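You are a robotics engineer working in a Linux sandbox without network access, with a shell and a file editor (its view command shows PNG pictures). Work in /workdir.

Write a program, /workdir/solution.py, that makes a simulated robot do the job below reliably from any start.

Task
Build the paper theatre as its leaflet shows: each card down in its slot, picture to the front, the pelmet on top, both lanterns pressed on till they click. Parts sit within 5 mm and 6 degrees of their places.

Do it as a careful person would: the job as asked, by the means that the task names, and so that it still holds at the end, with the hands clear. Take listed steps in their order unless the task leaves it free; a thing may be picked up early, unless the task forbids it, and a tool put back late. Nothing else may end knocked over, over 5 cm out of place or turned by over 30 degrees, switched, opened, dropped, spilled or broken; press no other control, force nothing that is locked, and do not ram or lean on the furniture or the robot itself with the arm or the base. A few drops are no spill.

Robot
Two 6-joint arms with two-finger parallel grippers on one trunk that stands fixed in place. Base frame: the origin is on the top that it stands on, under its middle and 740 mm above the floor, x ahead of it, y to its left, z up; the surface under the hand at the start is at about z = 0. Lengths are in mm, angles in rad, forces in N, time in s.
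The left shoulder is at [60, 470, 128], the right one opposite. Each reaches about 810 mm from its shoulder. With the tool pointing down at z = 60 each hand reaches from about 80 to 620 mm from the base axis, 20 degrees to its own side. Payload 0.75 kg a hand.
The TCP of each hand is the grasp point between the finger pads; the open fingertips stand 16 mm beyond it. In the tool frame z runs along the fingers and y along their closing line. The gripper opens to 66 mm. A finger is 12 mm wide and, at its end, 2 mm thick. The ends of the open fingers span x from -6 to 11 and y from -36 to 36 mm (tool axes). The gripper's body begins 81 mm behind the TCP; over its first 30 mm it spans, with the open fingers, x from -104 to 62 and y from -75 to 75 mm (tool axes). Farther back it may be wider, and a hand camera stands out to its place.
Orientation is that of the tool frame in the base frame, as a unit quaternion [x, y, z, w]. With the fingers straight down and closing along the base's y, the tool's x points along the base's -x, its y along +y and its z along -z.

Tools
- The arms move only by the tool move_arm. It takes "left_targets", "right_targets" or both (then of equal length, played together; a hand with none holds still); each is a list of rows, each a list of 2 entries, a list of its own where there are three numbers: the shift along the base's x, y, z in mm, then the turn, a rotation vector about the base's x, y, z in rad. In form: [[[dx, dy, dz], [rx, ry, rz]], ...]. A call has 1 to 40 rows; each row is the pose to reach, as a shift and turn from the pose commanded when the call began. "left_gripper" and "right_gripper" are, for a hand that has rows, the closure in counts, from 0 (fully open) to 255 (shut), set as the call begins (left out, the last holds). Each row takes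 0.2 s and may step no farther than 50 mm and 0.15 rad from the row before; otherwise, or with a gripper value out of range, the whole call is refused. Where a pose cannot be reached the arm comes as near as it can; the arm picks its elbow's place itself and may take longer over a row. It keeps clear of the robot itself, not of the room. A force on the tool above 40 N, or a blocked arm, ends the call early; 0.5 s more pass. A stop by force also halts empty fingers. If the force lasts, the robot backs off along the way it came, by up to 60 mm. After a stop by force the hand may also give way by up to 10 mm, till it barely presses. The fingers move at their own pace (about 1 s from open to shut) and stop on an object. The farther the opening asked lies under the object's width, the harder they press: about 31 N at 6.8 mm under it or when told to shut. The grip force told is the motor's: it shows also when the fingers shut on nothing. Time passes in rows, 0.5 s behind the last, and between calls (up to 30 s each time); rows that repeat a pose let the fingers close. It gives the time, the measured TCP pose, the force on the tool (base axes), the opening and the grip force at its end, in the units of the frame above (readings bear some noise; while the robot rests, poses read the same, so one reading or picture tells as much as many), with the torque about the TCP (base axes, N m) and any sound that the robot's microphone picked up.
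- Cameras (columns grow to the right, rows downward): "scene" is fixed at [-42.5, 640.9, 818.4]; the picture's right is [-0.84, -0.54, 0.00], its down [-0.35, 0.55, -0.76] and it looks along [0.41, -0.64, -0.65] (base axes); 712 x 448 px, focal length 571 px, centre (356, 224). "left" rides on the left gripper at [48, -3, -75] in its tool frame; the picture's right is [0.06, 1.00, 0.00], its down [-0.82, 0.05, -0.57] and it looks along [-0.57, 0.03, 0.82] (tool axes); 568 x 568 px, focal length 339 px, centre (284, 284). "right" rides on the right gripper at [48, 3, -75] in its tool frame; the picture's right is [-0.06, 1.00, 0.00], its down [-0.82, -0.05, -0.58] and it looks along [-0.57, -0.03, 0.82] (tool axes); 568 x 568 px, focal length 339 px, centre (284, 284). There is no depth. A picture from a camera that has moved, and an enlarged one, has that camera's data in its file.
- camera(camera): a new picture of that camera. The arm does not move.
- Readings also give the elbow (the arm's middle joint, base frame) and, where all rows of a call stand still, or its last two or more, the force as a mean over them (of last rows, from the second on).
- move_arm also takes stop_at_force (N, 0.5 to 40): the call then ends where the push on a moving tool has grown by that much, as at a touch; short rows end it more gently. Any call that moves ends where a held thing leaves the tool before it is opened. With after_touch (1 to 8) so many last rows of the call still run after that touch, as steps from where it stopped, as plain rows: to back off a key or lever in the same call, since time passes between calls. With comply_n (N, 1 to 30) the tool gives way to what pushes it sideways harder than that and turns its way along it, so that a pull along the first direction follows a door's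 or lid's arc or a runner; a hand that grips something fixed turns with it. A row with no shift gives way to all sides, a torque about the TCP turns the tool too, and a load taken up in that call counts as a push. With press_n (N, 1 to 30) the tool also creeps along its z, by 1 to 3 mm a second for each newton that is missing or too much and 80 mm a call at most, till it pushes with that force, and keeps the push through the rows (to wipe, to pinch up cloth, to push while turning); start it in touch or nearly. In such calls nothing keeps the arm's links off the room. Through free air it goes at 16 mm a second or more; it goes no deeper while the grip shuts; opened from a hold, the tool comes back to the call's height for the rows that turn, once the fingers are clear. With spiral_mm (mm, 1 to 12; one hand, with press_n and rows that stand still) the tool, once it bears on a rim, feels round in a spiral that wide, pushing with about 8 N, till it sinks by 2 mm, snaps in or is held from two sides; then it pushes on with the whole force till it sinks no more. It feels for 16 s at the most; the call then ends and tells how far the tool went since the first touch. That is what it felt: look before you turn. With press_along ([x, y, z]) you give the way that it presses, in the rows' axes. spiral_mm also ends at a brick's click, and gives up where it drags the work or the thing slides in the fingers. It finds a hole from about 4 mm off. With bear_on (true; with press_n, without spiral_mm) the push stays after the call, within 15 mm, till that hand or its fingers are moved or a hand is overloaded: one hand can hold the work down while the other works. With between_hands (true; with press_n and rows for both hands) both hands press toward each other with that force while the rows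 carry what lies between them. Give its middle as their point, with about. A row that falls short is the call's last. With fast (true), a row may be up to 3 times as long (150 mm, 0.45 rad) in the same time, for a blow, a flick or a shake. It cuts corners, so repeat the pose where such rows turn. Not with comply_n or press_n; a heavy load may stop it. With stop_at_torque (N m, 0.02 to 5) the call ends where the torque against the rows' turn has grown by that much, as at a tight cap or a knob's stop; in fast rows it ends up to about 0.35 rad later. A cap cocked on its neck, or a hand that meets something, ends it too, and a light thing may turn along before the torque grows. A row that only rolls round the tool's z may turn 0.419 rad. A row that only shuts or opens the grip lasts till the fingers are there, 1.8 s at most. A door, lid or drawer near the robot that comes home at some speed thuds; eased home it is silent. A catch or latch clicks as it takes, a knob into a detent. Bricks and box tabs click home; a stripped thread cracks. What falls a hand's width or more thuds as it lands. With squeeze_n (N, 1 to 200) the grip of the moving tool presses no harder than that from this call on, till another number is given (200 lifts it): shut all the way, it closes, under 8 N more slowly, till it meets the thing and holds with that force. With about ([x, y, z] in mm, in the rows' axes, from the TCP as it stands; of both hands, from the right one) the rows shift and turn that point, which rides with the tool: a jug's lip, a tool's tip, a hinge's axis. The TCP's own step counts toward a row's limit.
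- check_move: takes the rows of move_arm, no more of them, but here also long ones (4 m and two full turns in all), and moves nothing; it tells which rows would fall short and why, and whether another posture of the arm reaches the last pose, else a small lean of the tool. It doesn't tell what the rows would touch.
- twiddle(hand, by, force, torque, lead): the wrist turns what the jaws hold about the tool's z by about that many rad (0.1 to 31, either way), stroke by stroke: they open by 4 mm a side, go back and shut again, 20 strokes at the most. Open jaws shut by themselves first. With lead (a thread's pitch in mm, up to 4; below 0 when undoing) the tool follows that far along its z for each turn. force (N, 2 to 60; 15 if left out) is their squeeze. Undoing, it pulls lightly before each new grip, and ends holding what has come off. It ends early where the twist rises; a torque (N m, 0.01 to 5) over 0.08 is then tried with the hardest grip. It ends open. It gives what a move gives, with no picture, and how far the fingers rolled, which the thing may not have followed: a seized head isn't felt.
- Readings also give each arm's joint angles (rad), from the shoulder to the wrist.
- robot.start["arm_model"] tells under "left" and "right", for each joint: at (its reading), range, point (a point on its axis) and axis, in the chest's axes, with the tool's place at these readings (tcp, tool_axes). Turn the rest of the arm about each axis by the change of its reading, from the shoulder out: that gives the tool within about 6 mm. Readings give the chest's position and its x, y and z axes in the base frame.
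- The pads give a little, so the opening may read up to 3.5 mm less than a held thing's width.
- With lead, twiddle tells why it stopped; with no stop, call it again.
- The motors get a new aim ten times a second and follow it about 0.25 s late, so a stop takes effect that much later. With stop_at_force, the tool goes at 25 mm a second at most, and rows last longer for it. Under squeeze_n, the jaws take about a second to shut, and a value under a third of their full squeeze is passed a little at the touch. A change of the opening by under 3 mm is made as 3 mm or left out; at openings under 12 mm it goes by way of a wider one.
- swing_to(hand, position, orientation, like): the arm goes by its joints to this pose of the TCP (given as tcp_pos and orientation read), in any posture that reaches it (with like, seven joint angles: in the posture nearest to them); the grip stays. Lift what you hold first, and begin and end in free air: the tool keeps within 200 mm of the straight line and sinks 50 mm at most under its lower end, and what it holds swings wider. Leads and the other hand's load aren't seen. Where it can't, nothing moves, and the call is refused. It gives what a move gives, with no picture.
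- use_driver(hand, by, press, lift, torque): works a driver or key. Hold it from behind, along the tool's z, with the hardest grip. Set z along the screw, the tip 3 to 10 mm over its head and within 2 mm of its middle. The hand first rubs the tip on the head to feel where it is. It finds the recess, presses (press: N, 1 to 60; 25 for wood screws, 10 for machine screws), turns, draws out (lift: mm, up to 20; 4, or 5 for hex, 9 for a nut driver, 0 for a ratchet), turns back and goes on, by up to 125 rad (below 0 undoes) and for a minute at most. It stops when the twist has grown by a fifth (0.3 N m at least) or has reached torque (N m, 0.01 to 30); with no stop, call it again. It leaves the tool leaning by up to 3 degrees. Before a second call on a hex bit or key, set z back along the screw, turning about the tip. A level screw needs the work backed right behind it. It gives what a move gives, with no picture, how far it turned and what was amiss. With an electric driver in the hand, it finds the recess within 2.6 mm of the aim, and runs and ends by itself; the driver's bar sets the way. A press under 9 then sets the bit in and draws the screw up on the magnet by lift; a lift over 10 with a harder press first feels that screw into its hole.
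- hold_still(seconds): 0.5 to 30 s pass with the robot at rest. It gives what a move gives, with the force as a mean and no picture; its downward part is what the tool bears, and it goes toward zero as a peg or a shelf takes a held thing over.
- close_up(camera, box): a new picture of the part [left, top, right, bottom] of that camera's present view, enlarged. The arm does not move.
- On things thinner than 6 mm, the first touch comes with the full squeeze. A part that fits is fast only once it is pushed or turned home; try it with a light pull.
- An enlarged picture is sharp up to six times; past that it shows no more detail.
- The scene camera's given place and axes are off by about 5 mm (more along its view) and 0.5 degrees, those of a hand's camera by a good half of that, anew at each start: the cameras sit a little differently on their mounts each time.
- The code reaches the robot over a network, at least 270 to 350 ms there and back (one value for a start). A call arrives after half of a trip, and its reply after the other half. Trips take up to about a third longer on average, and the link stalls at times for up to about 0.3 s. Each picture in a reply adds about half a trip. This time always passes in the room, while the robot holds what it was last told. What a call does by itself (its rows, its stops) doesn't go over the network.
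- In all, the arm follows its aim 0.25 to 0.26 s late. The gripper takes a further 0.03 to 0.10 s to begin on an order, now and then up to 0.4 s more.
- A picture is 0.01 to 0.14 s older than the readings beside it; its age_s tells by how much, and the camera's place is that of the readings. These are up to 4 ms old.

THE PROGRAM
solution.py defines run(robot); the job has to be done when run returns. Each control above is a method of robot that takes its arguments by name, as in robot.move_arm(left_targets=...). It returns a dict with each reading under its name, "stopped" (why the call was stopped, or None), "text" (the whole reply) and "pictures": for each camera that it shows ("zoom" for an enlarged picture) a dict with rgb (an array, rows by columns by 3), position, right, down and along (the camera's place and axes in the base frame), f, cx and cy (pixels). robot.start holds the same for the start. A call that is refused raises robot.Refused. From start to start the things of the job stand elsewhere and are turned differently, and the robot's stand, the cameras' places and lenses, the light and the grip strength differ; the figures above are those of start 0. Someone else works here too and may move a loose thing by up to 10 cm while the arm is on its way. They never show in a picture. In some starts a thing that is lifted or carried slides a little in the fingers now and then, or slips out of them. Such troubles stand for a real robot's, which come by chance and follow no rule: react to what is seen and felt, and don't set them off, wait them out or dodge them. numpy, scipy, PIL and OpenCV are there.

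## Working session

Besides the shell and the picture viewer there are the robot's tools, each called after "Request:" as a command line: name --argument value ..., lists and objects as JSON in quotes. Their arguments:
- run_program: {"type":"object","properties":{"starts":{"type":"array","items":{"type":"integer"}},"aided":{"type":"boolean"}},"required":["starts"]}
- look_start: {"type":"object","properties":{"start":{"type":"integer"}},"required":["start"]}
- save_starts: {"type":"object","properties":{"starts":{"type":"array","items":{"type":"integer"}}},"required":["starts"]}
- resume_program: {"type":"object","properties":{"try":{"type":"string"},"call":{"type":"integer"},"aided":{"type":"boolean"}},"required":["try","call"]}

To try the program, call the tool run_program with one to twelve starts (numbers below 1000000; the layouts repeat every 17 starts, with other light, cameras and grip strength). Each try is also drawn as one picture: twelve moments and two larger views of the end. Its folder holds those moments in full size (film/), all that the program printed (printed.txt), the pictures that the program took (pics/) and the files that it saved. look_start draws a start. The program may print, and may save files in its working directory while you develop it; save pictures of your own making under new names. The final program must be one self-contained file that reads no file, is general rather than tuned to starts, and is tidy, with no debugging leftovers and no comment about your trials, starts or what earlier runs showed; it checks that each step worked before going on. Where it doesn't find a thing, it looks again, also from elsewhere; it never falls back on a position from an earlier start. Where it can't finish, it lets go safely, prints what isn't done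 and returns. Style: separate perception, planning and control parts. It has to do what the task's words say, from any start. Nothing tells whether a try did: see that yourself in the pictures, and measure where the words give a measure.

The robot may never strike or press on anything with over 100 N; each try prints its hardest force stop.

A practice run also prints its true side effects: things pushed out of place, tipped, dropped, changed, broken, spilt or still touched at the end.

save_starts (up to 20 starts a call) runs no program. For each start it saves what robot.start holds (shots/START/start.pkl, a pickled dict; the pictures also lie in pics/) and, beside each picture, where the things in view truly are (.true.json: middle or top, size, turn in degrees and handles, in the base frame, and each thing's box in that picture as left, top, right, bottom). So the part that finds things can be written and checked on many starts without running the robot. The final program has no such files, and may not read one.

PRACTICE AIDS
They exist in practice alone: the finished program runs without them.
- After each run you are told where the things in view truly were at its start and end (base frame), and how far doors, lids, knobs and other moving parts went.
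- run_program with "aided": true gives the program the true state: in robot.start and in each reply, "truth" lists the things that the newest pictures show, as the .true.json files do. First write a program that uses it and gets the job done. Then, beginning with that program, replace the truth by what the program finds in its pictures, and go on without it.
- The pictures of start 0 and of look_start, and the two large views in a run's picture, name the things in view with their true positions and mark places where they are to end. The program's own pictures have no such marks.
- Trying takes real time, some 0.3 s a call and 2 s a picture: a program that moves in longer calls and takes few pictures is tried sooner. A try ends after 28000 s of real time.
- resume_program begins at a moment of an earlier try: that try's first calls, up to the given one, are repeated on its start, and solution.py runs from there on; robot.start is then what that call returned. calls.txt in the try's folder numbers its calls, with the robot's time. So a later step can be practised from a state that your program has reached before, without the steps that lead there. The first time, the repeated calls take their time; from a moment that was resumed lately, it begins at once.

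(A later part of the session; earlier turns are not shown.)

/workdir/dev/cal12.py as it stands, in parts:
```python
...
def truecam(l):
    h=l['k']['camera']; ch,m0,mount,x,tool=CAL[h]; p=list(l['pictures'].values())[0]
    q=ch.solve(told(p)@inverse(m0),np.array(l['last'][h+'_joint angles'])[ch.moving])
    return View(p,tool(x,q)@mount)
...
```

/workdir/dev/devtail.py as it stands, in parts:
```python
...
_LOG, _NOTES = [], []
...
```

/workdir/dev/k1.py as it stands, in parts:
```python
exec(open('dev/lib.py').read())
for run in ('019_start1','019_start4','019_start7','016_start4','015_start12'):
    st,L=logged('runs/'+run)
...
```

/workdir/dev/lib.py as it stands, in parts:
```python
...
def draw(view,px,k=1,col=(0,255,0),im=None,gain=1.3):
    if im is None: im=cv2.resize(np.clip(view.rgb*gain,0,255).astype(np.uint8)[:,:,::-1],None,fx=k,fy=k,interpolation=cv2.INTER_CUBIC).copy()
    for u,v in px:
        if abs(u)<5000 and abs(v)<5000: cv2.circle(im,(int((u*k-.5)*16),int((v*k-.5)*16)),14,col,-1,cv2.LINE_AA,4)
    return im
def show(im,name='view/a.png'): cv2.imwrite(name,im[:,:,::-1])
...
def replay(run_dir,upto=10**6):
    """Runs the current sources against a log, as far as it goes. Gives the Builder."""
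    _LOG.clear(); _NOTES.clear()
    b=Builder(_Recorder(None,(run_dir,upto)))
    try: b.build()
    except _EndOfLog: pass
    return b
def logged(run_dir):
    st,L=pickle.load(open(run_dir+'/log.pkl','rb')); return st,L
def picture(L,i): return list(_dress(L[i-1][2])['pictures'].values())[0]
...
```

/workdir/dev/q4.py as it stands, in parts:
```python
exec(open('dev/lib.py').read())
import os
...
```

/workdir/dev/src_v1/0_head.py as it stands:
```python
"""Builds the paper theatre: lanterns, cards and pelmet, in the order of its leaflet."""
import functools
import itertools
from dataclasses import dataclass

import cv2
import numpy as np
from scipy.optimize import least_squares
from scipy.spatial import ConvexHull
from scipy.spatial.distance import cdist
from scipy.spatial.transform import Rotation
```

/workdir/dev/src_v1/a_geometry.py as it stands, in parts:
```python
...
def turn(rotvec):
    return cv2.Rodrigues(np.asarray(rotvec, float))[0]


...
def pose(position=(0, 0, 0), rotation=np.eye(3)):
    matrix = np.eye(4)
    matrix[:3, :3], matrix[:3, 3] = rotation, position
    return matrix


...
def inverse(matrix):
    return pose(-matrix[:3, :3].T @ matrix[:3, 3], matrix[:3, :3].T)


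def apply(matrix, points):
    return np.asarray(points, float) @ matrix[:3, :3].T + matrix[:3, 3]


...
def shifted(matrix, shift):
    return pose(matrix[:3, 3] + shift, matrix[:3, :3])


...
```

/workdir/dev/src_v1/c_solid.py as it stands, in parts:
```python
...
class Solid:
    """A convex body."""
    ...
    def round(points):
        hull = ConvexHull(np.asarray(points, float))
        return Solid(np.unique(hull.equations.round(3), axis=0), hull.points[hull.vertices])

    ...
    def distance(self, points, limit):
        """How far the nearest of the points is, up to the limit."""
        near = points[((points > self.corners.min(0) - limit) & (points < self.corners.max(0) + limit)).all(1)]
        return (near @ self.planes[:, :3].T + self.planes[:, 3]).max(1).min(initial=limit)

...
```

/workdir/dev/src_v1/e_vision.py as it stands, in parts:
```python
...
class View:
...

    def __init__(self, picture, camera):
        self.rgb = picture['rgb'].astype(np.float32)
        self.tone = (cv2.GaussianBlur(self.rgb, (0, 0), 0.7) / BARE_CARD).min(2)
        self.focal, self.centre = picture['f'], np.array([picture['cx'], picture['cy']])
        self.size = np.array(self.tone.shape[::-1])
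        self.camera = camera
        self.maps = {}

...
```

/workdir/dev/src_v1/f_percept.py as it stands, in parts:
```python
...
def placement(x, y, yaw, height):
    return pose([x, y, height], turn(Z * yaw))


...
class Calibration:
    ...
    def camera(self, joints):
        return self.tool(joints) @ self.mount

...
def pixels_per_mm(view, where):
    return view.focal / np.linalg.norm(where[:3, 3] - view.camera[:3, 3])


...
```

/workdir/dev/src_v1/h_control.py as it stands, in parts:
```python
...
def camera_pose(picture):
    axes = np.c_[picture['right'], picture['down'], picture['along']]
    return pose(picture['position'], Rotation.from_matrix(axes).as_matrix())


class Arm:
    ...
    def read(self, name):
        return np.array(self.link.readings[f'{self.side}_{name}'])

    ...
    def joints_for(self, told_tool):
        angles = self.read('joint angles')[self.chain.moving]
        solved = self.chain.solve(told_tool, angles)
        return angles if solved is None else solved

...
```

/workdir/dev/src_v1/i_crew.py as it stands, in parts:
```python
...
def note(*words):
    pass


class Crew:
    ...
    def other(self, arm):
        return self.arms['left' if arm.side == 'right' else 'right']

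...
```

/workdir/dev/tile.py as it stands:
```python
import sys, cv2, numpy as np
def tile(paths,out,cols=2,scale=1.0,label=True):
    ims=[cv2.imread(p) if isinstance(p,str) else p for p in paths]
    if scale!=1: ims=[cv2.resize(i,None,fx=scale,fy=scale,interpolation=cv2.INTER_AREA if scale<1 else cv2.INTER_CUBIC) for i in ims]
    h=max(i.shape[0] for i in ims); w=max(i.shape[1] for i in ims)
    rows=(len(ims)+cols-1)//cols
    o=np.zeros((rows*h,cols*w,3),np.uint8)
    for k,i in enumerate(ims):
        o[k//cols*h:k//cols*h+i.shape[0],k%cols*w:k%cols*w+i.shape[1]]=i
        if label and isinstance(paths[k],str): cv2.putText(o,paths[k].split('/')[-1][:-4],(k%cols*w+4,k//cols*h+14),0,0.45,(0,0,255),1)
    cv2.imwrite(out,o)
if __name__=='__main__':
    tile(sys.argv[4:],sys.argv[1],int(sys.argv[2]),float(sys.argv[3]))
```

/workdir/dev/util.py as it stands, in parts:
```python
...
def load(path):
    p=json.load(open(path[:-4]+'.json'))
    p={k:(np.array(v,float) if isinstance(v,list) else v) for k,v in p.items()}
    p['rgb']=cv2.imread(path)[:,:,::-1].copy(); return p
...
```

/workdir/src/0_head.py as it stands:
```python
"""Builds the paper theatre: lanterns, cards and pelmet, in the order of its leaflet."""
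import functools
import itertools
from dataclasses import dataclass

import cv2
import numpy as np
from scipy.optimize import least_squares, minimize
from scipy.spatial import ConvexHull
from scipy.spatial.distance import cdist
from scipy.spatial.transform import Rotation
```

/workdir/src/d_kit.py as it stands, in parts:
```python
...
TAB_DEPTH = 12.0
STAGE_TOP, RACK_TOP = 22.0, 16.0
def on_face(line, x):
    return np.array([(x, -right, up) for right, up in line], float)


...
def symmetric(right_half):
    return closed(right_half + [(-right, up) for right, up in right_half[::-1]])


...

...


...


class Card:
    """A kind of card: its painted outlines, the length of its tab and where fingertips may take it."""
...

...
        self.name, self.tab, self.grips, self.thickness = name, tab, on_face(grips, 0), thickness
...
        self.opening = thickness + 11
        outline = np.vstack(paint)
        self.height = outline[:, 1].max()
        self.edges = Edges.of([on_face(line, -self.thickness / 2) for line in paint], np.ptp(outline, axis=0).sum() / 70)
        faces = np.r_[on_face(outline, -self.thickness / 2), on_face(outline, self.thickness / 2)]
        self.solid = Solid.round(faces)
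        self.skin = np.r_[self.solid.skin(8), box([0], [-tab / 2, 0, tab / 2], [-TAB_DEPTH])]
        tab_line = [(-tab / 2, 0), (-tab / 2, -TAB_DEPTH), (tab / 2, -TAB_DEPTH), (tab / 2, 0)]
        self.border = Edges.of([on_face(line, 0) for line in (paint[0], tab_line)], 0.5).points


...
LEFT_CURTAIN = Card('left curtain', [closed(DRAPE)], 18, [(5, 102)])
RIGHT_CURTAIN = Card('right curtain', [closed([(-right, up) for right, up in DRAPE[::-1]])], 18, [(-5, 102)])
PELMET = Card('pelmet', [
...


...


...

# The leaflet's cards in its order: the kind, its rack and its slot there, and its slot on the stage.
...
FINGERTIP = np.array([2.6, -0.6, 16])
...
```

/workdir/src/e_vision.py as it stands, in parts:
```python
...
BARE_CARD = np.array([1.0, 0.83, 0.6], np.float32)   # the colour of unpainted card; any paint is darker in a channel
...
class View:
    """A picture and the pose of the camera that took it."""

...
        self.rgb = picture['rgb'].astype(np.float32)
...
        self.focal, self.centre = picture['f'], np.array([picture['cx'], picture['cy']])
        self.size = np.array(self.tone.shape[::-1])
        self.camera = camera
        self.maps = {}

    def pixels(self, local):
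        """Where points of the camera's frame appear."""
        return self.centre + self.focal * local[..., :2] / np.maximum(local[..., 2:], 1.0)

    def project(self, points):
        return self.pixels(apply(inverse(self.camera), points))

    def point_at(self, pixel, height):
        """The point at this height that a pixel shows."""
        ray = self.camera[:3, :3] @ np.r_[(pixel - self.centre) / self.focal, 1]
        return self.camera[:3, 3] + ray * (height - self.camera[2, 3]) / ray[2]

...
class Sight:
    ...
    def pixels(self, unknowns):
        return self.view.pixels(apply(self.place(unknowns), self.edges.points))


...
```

View /workdir/view/a.png

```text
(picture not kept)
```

```bash
cd /workdir && cp -r src dev/src_v1 && python3 - <<'E'
import re
p='src/d_kit.py'; s=open(p).read()
s=s.replace('''    """A kind of card: its painted outlines, the length of its tab and where fingertips may take it."""

    def __init__(self, name, paint, tab, grips, thickness=3.0):
        self.name, self.tab, self.grips, self.thickness = name, tab, on_face(grips, 0), thickness
        self.opening = thickness + 11
''','''    """A kind of card: its painted outlines, the length of its tab and where fingertips may take it."""
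    foot, depth = -Z * TAB_DEPTH, TAB_DEPTH    # its lowest point, and how far that goes in
    tilts, yaws = np.radians(range(0, 49, 8)), [0.0]

    def __init__(self, name, paint, tab, grips, thickness=3.0, green=False):
        self.name, self.tab, self.grips, self.thickness = name, tab, on_face(grips, 0), thickness
        self.green = green    # whether its outlines show best in the green of a picture
        self.opening = thickness + 11
''')
s=s.replace('''class Card:''','''def star(right, up, radius):
    angles = np.arange(11) * np.pi / 5
    return list([right, up] + np.c_[np.sin(angles), np.cos(angles)] * radius * np.resize([1, 0.42], (11, 1)))


def ring(radius, height):
    angles = np.arange(32) * np.pi / 16
    return np.c_[radius * np.cos(angles), radius * np.sin(angles), np.full(32, height)]


class Card:''')
s=re.sub(r"PELMET = Card.*\nPELMET_SLOT = \(-35, 0\)\n",'''PELMET = Card('pelmet', [
    symmetric([(100, -9.4), (100, 14), (43, 14), (38, 20.3), (30, 25), (20, 28), (8, 29.8)]),
    [(100, 9.8), (-100, 9.8)], [(-100, 12.4), (100, 12.4)], star(22, 17, 3.5), star(-22, 17, 3.5)],
    200, [(0, 8)], 11.0, green=True)
PELMET_SLOT, PELMET_PLACE = (-35, 0, 0), (-60, 0, LEFT_CURTAIN.height)


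class Lantern:
    """Its frame lies at the middle of its base, with z toward its cap."""
    name, thickness, opening, height = 'lantern', 16.0, 28.0, 21.0
    foot, depth = np.zeros(3), 8.0
    grips, tilts, yaws = [Z * 4.0], [0.0], np.radians(range(0, 360, 30))
    body = np.r_[ring(8, 0), ring(8, 14.5)]
    cap = [np.r_[ring(8, 14.5), ring(3.6, 18.5)], np.r_[ring(3.6, 18.5), ring(2, 21)]]
    solid = Solid.round(np.r_[body[::4], cap[1][32::4]])
    skin = solid.corners


LANTERN = Lantern()
''',s)
open(p,'w').write(s)

p='src/e_vision.py'; s=open(p).read()
s=s.replace('''    def __init__(self, picture, camera):
        self.rgb = picture['rgb'].astype(np.float32)
        self.tone = (cv2.GaussianBlur(self.rgb, (0, 0), 0.7) / BARE_CARD).min(2)
''','''    def __init__(self, picture, camera, green=False):
        self.rgb = picture['rgb'].astype(np.float32)
        smooth = cv2.GaussianBlur(self.rgb, (0, 0), 0.7) / BARE_CARD
        self.tone = smooth[..., 1].copy() if green else smooth.min(2)
''')
open(p,'w').write(s)
p='src/0_head.py'; s=open(p).read()
s=s.replace('import least_squares','import least_squares, minimize')
open(p,'w').write(s)
E
cat > src/f_percept2.py <<'E'
def ramp(values, start, end):
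    return np.clip((values - start) / (end - start), 0, 1)


class LanternView:
    """How much each pixel of a view looks like a lantern's yellow body, and like its black cap."""

    def __init__(self, view):
        self.view = view
        red, green, blue = cv2.GaussianBlur(view.rgb, (0, 0), 0.6).transpose(2, 0, 1) + 3
        white = np.percentile(red, 90)
        self.yellow = ramp(blue / green, 0.52, 0.3) * ramp(green / red, 0.58, 0.68) * ramp(green / red, 1.05, 0.95) \
            * ramp(red / white, 0.25, 0.42)
        self.black = ramp(red / white, 0.55, 0.3)

    def match(self, where):
        """How well a lantern at this pose explains the picture: 1 at best."""
        relative = inverse(self.view.camera) @ where
        outlines = [self.view.pixels(apply(relative, points)) for points in [LANTERN.body] + LANTERN.cap]
        low = np.floor(np.vstack(outlines).min(0)).astype(int) - 2
        size = np.ceil(np.vstack(outlines).max(0)).astype(int) + 2 - low
        if size.max() > self.view.size.max():
            return -1.0
        masks = np.zeros((2, size[1], size[0]), np.uint8)
        cap_in_front = inverse(relative)[2, 3] > LANTERN.body[:, 2].max()
        for index in (0, 1, 2) if cap_in_front else (1, 2, 0):
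            hull = cv2.convexHull(np.round((outlines[index] - low - 0.5) * 16).astype(np.int32))
            for layer, mask in enumerate(masks):
                cv2.fillConvexPoly(mask, hull, 255 * (layer == min(index, 1)), cv2.LINE_AA, 4)
        window = np.array([[1, 0, -low[0]], [0, 1, -low[1]]], float)
        gain = sum((mask * cv2.warpAffine(2 * looks - 1, window, size)).sum()
                   for mask, looks in zip(masks, (self.yellow, self.black)))
        return gain / 255 / (280 * pixels_per_mm(self.view, where) ** 2)
E
python3 dev/build.py
```

```text
1564 lines
```

```bash
cd /workdir && cat > src/f_percept2.py <<'E'
def ramp(values, start, end):
    return np.clip((values - start) / (end - start), 0, 1)


class LanternView:
    """How much each pixel of a view looks like a lantern's yellow body, and like its black cap, from -1 to 1."""

    def __init__(self, view):
        red, green, blue = cv2.GaussianBlur(view.rgb, (0, 0), 0.6).transpose(2, 0, 1) + 3
        light = red / np.percentile(red, 90)
        yellow = ramp(blue / green, 0.52, 0.3) * ramp(np.abs(green / red - 0.8), 0.24, 0.14) * ramp(light, 0.25, 0.42)
        self.view, self.looks = view, [2 * yellow - 1, 2 * ramp(light, 0.55, 0.3) - 1]

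    def spots(self):
        """The middles of the yellow patches."""
        _, _, stats, middles = cv2.connectedComponentsWithStats((self.looks[0] > 0).astype(np.uint8))
        return middles[1:][stats[1:, cv2.CC_STAT_AREA] > 25] + 0.5

    def cover(self, where):
        """For the body and the cap of a lantern at this pose: the sum of the looks that it covers, and its area."""
        relative = inverse(self.view.camera) @ where
        outlines = [self.view.pixels(apply(relative, points)).clip(-200, 800) for points in [LANTERN.body] + LANTERN.cap]
        low = np.floor(np.vstack(outlines).min(0)) - 2
        size = (np.vstack(outlines).max(0) + 3 - low).astype(int)
        masks = np.zeros((2, size[1], size[0]), np.uint8)
        for index in (0, 1, 2) if inverse(relative)[2, 3] > LANTERN.body[:, 2].max() else (1, 2, 0):
            hull = cv2.convexHull(np.round((outlines[index] - low - 0.5) * 16).astype(np.int32))
            for layer, mask in enumerate(masks):
                cv2.fillConvexPoly(mask, hull, 255 * (layer == min(index, 1)), cv2.LINE_AA, 4)
        seen = [cv2.warpAffine(looks, np.c_[np.eye(2), -low], size) for looks in self.looks]
        return (masks * seen).sum((1, 2)) / 255, masks.sum((1, 2)) / 255


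def climb(score, steps):
    """The values near zero that score best."""
    simplex = np.r_[np.zeros((1, len(steps))), np.diag(steps)]
    options = {'initial_simplex': simplex, 'xatol': 0.02, 'fatol': np.inf, 'maxfev': 300}
    return minimize(lambda values: -score(values), simplex[0], method='Nelder-Mead', options=options).x


def resting(x, y, floor, heading=None):
    """The pose of a lantern with the middle of its body here: standing, or lying with its cap this way."""
    if heading is None:
        return pose([x, y, floor])
    return placement(x, y, heading, floor + LANTERN.thickness / 2) @ pose(-X * 7, turn(Y * np.pi / 2))


def fit_resting(looks, x, y, floor):
    """The pose of a lantern that rests near here, and how well it explains the picture."""
    def lying(heading):
        return lambda change: resting(x + change[0], y + change[1], floor, heading + change[2] / 10)

    def gain(where):
        return looks.cover(where)[0].sum()

    guesses = sorted(map(lying, np.arange(12) * np.pi / 6), key=lambda guess: -gain(guess(np.zeros(3))))
    poses = [guess(climb(lambda change: gain(guess(change)), [2, 2, 2])) for guess in guesses[:2]]
    change = climb(lambda change: gain(resting(x + change[0], y + change[1], floor)), [2, 2])
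    best = max(poses + [resting(x + change[0], y + change[1], floor)], key=gain)
    gains, areas = looks.cover(best)
    return best, ((gains + 0.1 * areas.sum()) / (areas + 0.1 * areas.sum())).min()


def find_lanterns(view, floor_at, near, reach):
    """The poses of the lanterns that rest within this reach of a point, the clearest first."""
    looks, found = LanternView(view), []
    for spot, floor in itertools.product(looks.spots(), (STAGE_TOP, RACK_TOP, 0.0)):
        point = view.point_at(spot, floor + 7)
        if floor_at(point) == floor and np.linalg.norm((point - near)[:2]) < reach:
            found.append(fit_resting(looks, *point[:2], floor))
            note('  lantern', apply(found[-1][0], Z * 7), found[-1][0][:3, 2], found[-1][1])
    poses = []
    for where, share in sorted(found, key=lambda entry: -entry[1]):
        if share > 0.5 and all(np.linalg.norm(where[:3, 3] - other[:3, 3]) > 15 for other in poses):
            poses.append(where)
    return poses


def find_held_lantern(views, tool, hold):
    """The pose of a lantern in the tool's frame, and how well it explains the views."""
    looks, pinch = [LanternView(view) for view in views], pose(apply(inverse(hold), FINGERTIP) + Z * 4)

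    def slid(change):
        return hold @ pinch @ pose(change[:3], turn(X * change[3] / 10)) @ inverse(pinch)

    def gain(change):
        covered = [each.cover(tool @ slid(change))[0][0] / pixels_per_mm(each.view, tool @ hold) ** 2 for each in looks]
        return sum(covered) - 0.3 * change @ change

    change = climb(gain, [1, 1.5, 1.5, 1])
    change += climb(lambda more: gain(change + more), [0.4] * 4)
    gains, areas = looks[0].cover(tool @ slid(change))
    return slid(change), gains[0] / areas[0]
E
cat > dev/q5.py <<'E'
exec(open('dev/lib.py').read())
import time
def outline(view,where,im,k):
    for pts in [LANTERN.body]+LANTERN.cap:
        h=cv2.convexHull(((view.project(apply(where,pts))*k-.5)*16).astype(np.int32)); cv2.polylines(im,[h],True,(0,255,0),1,cv2.LINE_AA,4)
ims=[]
for run in ('019_start1','019_start4','019_start7','019_start16','015_start12'):
    st,L=logged('runs/'+run)
    n=[i for i,e in enumerate(L[:40],1) if e[0]=='camera'][-1]
    b=replay('runs/'+run,n); w=b.world; arm=b.crew.arms['right']
    p=picture(L,n); q=arm.joints_for(camera_pose(p)@inverse(arm.told_mount)); v=View(p,arm.calibration.camera(q))
    boards=[t for t in w.things if isinstance(t.kind,Board)]
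    def floor_at(pt):
        return max([0.0]+[t.kind.height for t in boards if t.solid.distance(np.array([[pt[0],pt[1],1.]]),5)<0])
    _NOTES.clear(); t=time.time()
    f=find_lanterns(v,floor_at,apply(w.pelmet.board.pose,[-80,0,0]),200); print(run,n,time.time()-t,w.pelmet.board.pose[:2,3]); print('\n'.join(_NOTES))
    im=draw(v,[],1)[:,:,::-1].copy()
    for x in f: outline(v,x,im,1)
    ims.append(im[::-1,::-1]); y=((LanternView(v).looks[0]+1)*127).astype(np.uint8); ims.append(np.dstack([y]*3)[::-1,::-1])
show(cv2.resize(np.vstack([np.hstack(ims[0:6:2]),np.hstack(ims[1:6:2])]),None,fx=.85,fy=.85))
E
python3 dev/q5.py 2>&1 | tail -60
```

```text
Traceback (most recent call last):
  File "/workdir/dev/q5.py", line 10, in <module>
    b=replay('runs/'+run,n); w=b.world; arm=b.crew.arms['right']
  File "<string>", line 20, in replay
  File "/workdir/src/j_job.py", line 155, in build
    Survey(self.crew).carry_out()
    ~~~~~~~~~~~~~~~~~~~~~~~~~~~^^
  File "/workdir/src/i_crew.py", line 117, in carry_out
    world.pelmet = Thing(PELMET, pose([*PELMET_SLOT, 0]), racks[1])
                                 ~~~~^^^^^^^^^^^^^^^^^^^
  File "/workdir/src/a_geometry.py", line 18, in pose
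    matrix[:3, :3], matrix[:3, 3] = rotation, position
                    ~~~~~~^^^^^^^
ValueError: could not broadcast input array from shape (4,) into shape (3,)
```

```bash
cd /workdir && sed -i 's/pose(\[\*PELMET_SLOT, 0\])/pose(PELMET_SLOT)/' src/i_crew.py && python3 dev/q5.py 2>&1 | tail -60
```

```text
019_start1 38 0.0746922492980957 [ 320.54 -354.52]
[38]   lantern [ 252.57 -396.91   23.  ] [0. 0. 1.] 0.55
[38]   lantern [ 236.81 -332.89   23.  ] [0. 0. 1.] 0.45
019_start4 35 0.09223031997680664 [ 283.6  -390.32]
[35]   lantern [ 205.43 -429.86   24.  ] [-1.    0.02  0.  ] 0.59
[35]   lantern [ 200.65 -344.58   23.  ] [0. 0. 1.] 0.38
[35]   lantern [ 284.45 -253.62    8.  ] [ 0.77 -0.63  0.  ] -0.42
019_start7 38 0.066070556640625 [ 317.62 -292.92]
[38]   lantern [ 246.51 -280.6    23.  ] [0. 0. 1.] 0.49
[38]   lantern [ 232.52 -358.34   23.  ] [0. 0. 1.] 0.50
019_start16 37 0.06053972244262695 [ 316.77 -303.93]
[37]   lantern [ 247.84 -281.27   23.  ] [0. 0. 1.] 0.47
[37]   lantern [ 227.94 -382.15   23.  ] [0. 0. 1.] 0.48
015_start12 37 0.18964600563049316 [ 318.05 -340.79]
[37]   lantern [ 228.2  -201.62    8.  ] [-1.   0.1  0. ] -0.01
[37]   lantern [ 238.19 -193.04   30.  ] [ 0.36 -0.93  0.  ] -0.70
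[37]   lantern [ 262.02 -141.     30.  ] [0.92 0.39 0.  ] -0.66
[37]   lantern [ 244.13 -263.76   23.  ] [0. 0. 1.] 0.45
[37]   lantern [ 245.73 -370.62   23.  ] [0. 0. 1.] 0.44
[37]   lantern [ 282.78 -340.32   24.  ] [-0.97  0.25  0.  ] -0.29
```

View /workdir/view/a.png

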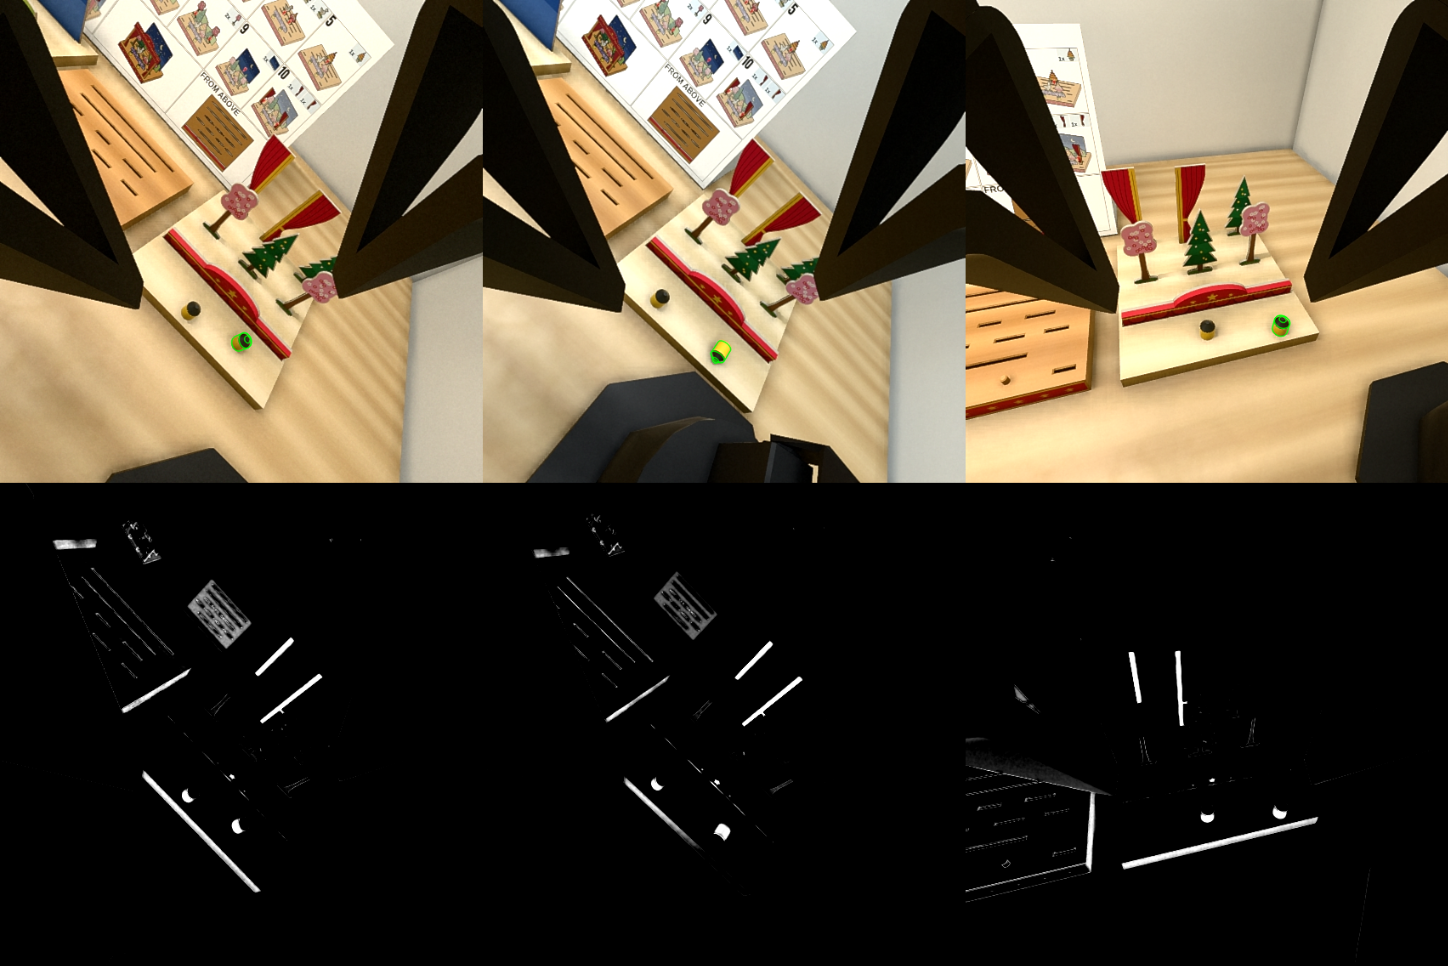

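```bash
cd /workdir && cat > dev/q6.py <<'E'
exec(open('dev/lib.py').read())
for run in ('019_start1','019_start4','019_start7','019_start16','015_start12'):
    st,L=logged('runs/'+run)
    n=[i for i,e in enumerate(L[:40],1) if e[0]=='camera'][-1]
    v=View(picture(L,n),None); lv=LanternView(v)
    m=cv2.erode((lv.looks[0]>0).astype(np.uint8),np.ones((3,3)))
    c,lab,stats,mid=cv2.connectedComponentsWithStats(m)
    print(run,'white',np.percentile(v.rgb[...,0],90))
    for k in range(1,c):
        if stats[k,4]>40: px=v.rgb[lab==k]; r=px[:,2]/px[:,1]; print('   ',stats[k],np.median(px,0),np.percentile(r,[10,50,90]))
E
python3 dev/q6.py
```

```text
019_start1 white 199.0
    [264  88 135 138 734] [79. 56. 12.] [0.16 0.22 0.27]
    [284 157  10  14  82] [128.  98.   9.] [0.06 0.1  0.21]
    [343 193  10  13  68] [121.5  89.5   9.5] [0.04 0.11 0.23]
    [190 287  70  55 238] [121.   87.    7.5] [0.   0.09 0.14]
    [348 299  75  47 224] [81. 53. 11.] [0.15 0.22 0.28]
    [224 342  42  42 197] [135.  99.  11.] [0.   0.11 0.18]
    [296 376  12  13  72] [118.  79.  28.] [0.35 0.36 0.38]
    [285 386  10  12  46] [118.  79.  29.] [0.35 0.36 0.38]
    [333 416  11  12  53] [119.  81.  29.] [0.35 0.37 0.38]
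    [479 491  24   9 155] [86. 62. 20.] [0.26 0.31 0.34]
019_start4 white 198.0
    [278 149  16  17 154] [215.  180.5  45. ] [0.19 0.25 0.31]
    [345 167  54  51 224] [78. 57. 14.] [0.21 0.25 0.29]
    [358 207  11  11  57] [114.  88.  11.] [0.07 0.13 0.24]
    [194 283  67  55 226] [116.5  87.    7.5] [0.   0.09 0.14]
    [390 289  31  22  56] [82. 56. 15.] [0.23 0.26 0.31]
    [229 338  40  42 170] [130.  99.  12.] [0.   0.12 0.18]
019_start7 white 203.0
    [ 155  115  228   58 1069] [82. 57. 13.] [0.18 0.23 0.27]
    [417 114   9  88 340] [89. 59. 15.] [0.22 0.25 0.29]
    [277 169  13   8  72] [134.  101.5  12. ] [0.08 0.12 0.24]
    [192 174  14  10  81] [141. 106.  10.] [0.07 0.1  0.19]
    [313 283   8  86 293] [133.  95.  12.] [0.   0.12 0.18]
    [362 310  13  58 229] [147. 108.  18.] [0.   0.16 0.19]
019_start16 white 201.0
    [158 112 227  53 978] [83. 59. 15.] [0.19 0.25 0.31]
    [416 112  12  94 343] [86. 58. 14.] [0.2  0.25 0.3 ]
    [289 164  13   8  70] [127.5  97.5  11.5] [0.07 0.11 0.25]
    [177 169  15  10  83] [137. 107.  11.] [0.04 0.1  0.19]
    [311 279   7  84 266] [126.5  93.   11. ] [0.   0.12 0.16]
    [360 305  13  58 219] [142. 106.  17.] [0.   0.16 0.2 ]
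    [413 325  12   7  64] [119.  81.  29.] [0.34 0.36 0.38]
015_start12 white 164.0
    [ 152  126  239   54 2158] [68. 48.  8.] [0.11 0.17 0.22]
    [419 128  18  90 381] [75. 52. 13.] [0.21 0.25 0.3 ]
    [352 163  16  14 153] [106.  80.   6.] [0.03 0.07 0.17]
    [232 185  15  11 129] [107.  83.   6.] [0.03 0.07 0.18]
    [309 267   9  89 251] [99. 71.  5.] [0.   0.07 0.14]
    [384 292  33  33 386] [96. 65. 22.] [0.2  0.33 0.38]
    [362 315   6  41 106] [109.5  81.    7. ] [0.01 0.09 0.16]
```

```bash
cd /workdir && python3 - <<'E'
p='src/f_percept2.py'; s=open(p).read()
a=s.index('    def __init__(self, view):'); b=s.index('def climb')
s=s[:a]+'''    def __init__(self, view, dimmest):
        self.view, self.scale = view, int(np.ceil(1000 / view.focal))
        enlarged = cv2.resize(cv2.GaussianBlur(view.rgb, (0, 0), 0.5), None, fx=self.scale, fy=self.scale)
        red, green, blue = (enlarged.transpose(2, 0, 1) + 3) / float(np.percentile(view.rgb[..., 0], 90))
        yellow = np.minimum.reduce([ramp(blue / green, 0.56, 0.34), ramp(np.abs(green / red - 0.8), 0.24, 0.14),
                                    ramp(green - blue, dimmest - 0.06, dimmest + 0.06)])
        self.looks = [2 * yellow - 1, 2 * ramp(red, 0.55, 0.3) - 1]

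    def spots(self):
        """The middles of the yellow patches."""
        _, _, stats, middles = cv2.connectedComponentsWithStats((self.looks[0] > 0).astype(np.uint8))
        return (middles[1:][stats[1:, cv2.CC_STAT_AREA] > 20 * self.scale ** 2] + 0.5) / self.scale

    def cover(self, where):
        """For the body and the cap of a lantern at this pose: the sum of the looks that it covers, and its area."""
        relative = inverse(self.view.camera) @ where
        outlines = [self.scale * self.view.pixels(apply(relative, points)).clip(-100, 700)
                    for points in [LANTERN.body] + LANTERN.cap]
        low = np.floor(np.vstack(outlines).min(0)) - 2
        size = (np.vstack(outlines).max(0) + 3 - low).astype(int)
        masks = np.zeros((2, size[1], size[0]), np.uint8)
        for index in (0, 1, 2) if inverse(relative)[2, 3] > LANTERN.body[:, 2].max() else (1, 2, 0):
            hull = cv2.convexHull(np.round((outlines[index] - low - 0.5) * 16).astype(np.int32))
            for layer, mask in enumerate(masks):
                cv2.fillConvexPoly(mask, hull, int(layer == min(index, 1)), cv2.LINE_8, 4)
        seen = [cv2.warpAffine(looks, np.c_[np.eye(2), -low], size) for looks in self.looks]
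        return (masks * seen).sum((1, 2), float) / self.scale ** 2, masks.sum((1, 2)) / self.scale ** 2


'''+s[b:]
s=s.replace('looks, found = LanternView(view), []','looks, found = LanternView(view, 0.3), []').replace('[LanternView(view) for view in views]','[LanternView(view, 0.15) for view in views]')
open(p,'w').write(s)
s=open('dev/q5.py').read()
s=s.replace("y=((LanternView(v).looks[0]+1)*127).astype(np.uint8)","y=cv2.resize(((LanternView(v,.3).looks[0]+1)*127).astype(np.uint8),(568,568))")
open('dev/q5.py','w').write(s)
E
python3 dev/q5.py 2>&1 | tail -60
cat > dev/q7.py <<'E'
exec(open('dev/cal12.py').read())
D=pickle.load(open('runs/008_start12/log.pkl','rb')); L=D['log']
def outline(view,where,im,k):
    for pts in [LANTERN.body]+LANTERN.cap:
        h=cv2.convexHull(((view.project(apply(where,pts))*k-.5)*16).astype(np.int32)); cv2.polylines(im,[h],True,(0,255,0),1,cv2.LINE_AA,4)
ims=[]
for i in (26,10,21):
    l=L[i]
    for p in l['pictures'].values():
        if p['rgb'].ndim==1: p['rgb']=cv2.imdecode(p['rgb'],1)
    v=truecam(l); lv=LanternView(v,.3)
    pt=v.point_at(lv.spots()[0],23); w,sh=fit_resting(lv,*pt[:2],16); print(w[:3,3],w[:3,2],sh)
    c=climb(lambda c:lv.cover(shifted(w,c))[0].sum(),[1,1,1]); print(c)
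    im=draw(v,[],1)[:,:,::-1].copy(); outline(v,w,im,1); ims.append(im[::-1,::-1])
show(cv2.resize(np.hstack(ims),None,fx=.8,fy=.8))
E
python3 dev/q7.py
```

```text
019_start1 38 0.17474699020385742 [ 320.54 -354.52]
[38]   lantern [ 251.59 -396.59   23.  ] [0. 0. 1.] 0.49
[38]   lantern [ 235.92 -332.91   23.  ] [0. 0. 1.] 0.36
019_start4 35 0.14894819259643555 [ 283.6  -390.32]
[35]   lantern [ 206.07 -429.8    24.  ] [-1.    0.03  0.  ] 0.76
[35]   lantern [ 199.59 -344.78   23.  ] [0. 0. 1.] 0.28
019_start7 38 0.16420745849609375 [ 317.62 -292.92]
[38]   lantern [ 245.58 -280.68   23.  ] [0. 0. 1.] 0.50
[38]   lantern [ 231.99 -357.98   23.  ] [0. 0. 1.] 0.52
019_start16 37 0.18900632858276367 [ 316.77 -303.93]
[37]   lantern [ 246.77 -280.92   23.  ] [0. 0. 1.] 0.45
[37]   lantern [ 227.06 -381.83   23.  ] [0. 0. 1.] 0.49
[37]   lantern [ 281.45 -303.49   24.  ] [-0.99  0.14  0.  ] -0.50
015_start12 37 0.19510555267333984 [ 318.05 -340.79]
[37]   lantern [ 242.91 -264.06   23.  ] [0. 0. 1.] 0.52
[37]   lantern [ 244.6  -370.26   23.  ] [0. 0. 1.] 0.53
[37]   lantern [ 293.52 -346.53   24.  ] [-0.3  -0.95  0.  ] -0.53
[ 243.53 -269.81   16.  ] [0. 0. 1.] 0.8743534061455166
[ 3.09 -0.75 -2.65]
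[ 243.91 -269.89   16.  ] [0. 0. 1.] 0.5790262140339958
[ 4.46  0.61 -6.79]
[ 243.89 -269.58   16.  ] [0. 0. 1.] 0.4255710104352585
[ 0.85 -0.2  -2.39]
```

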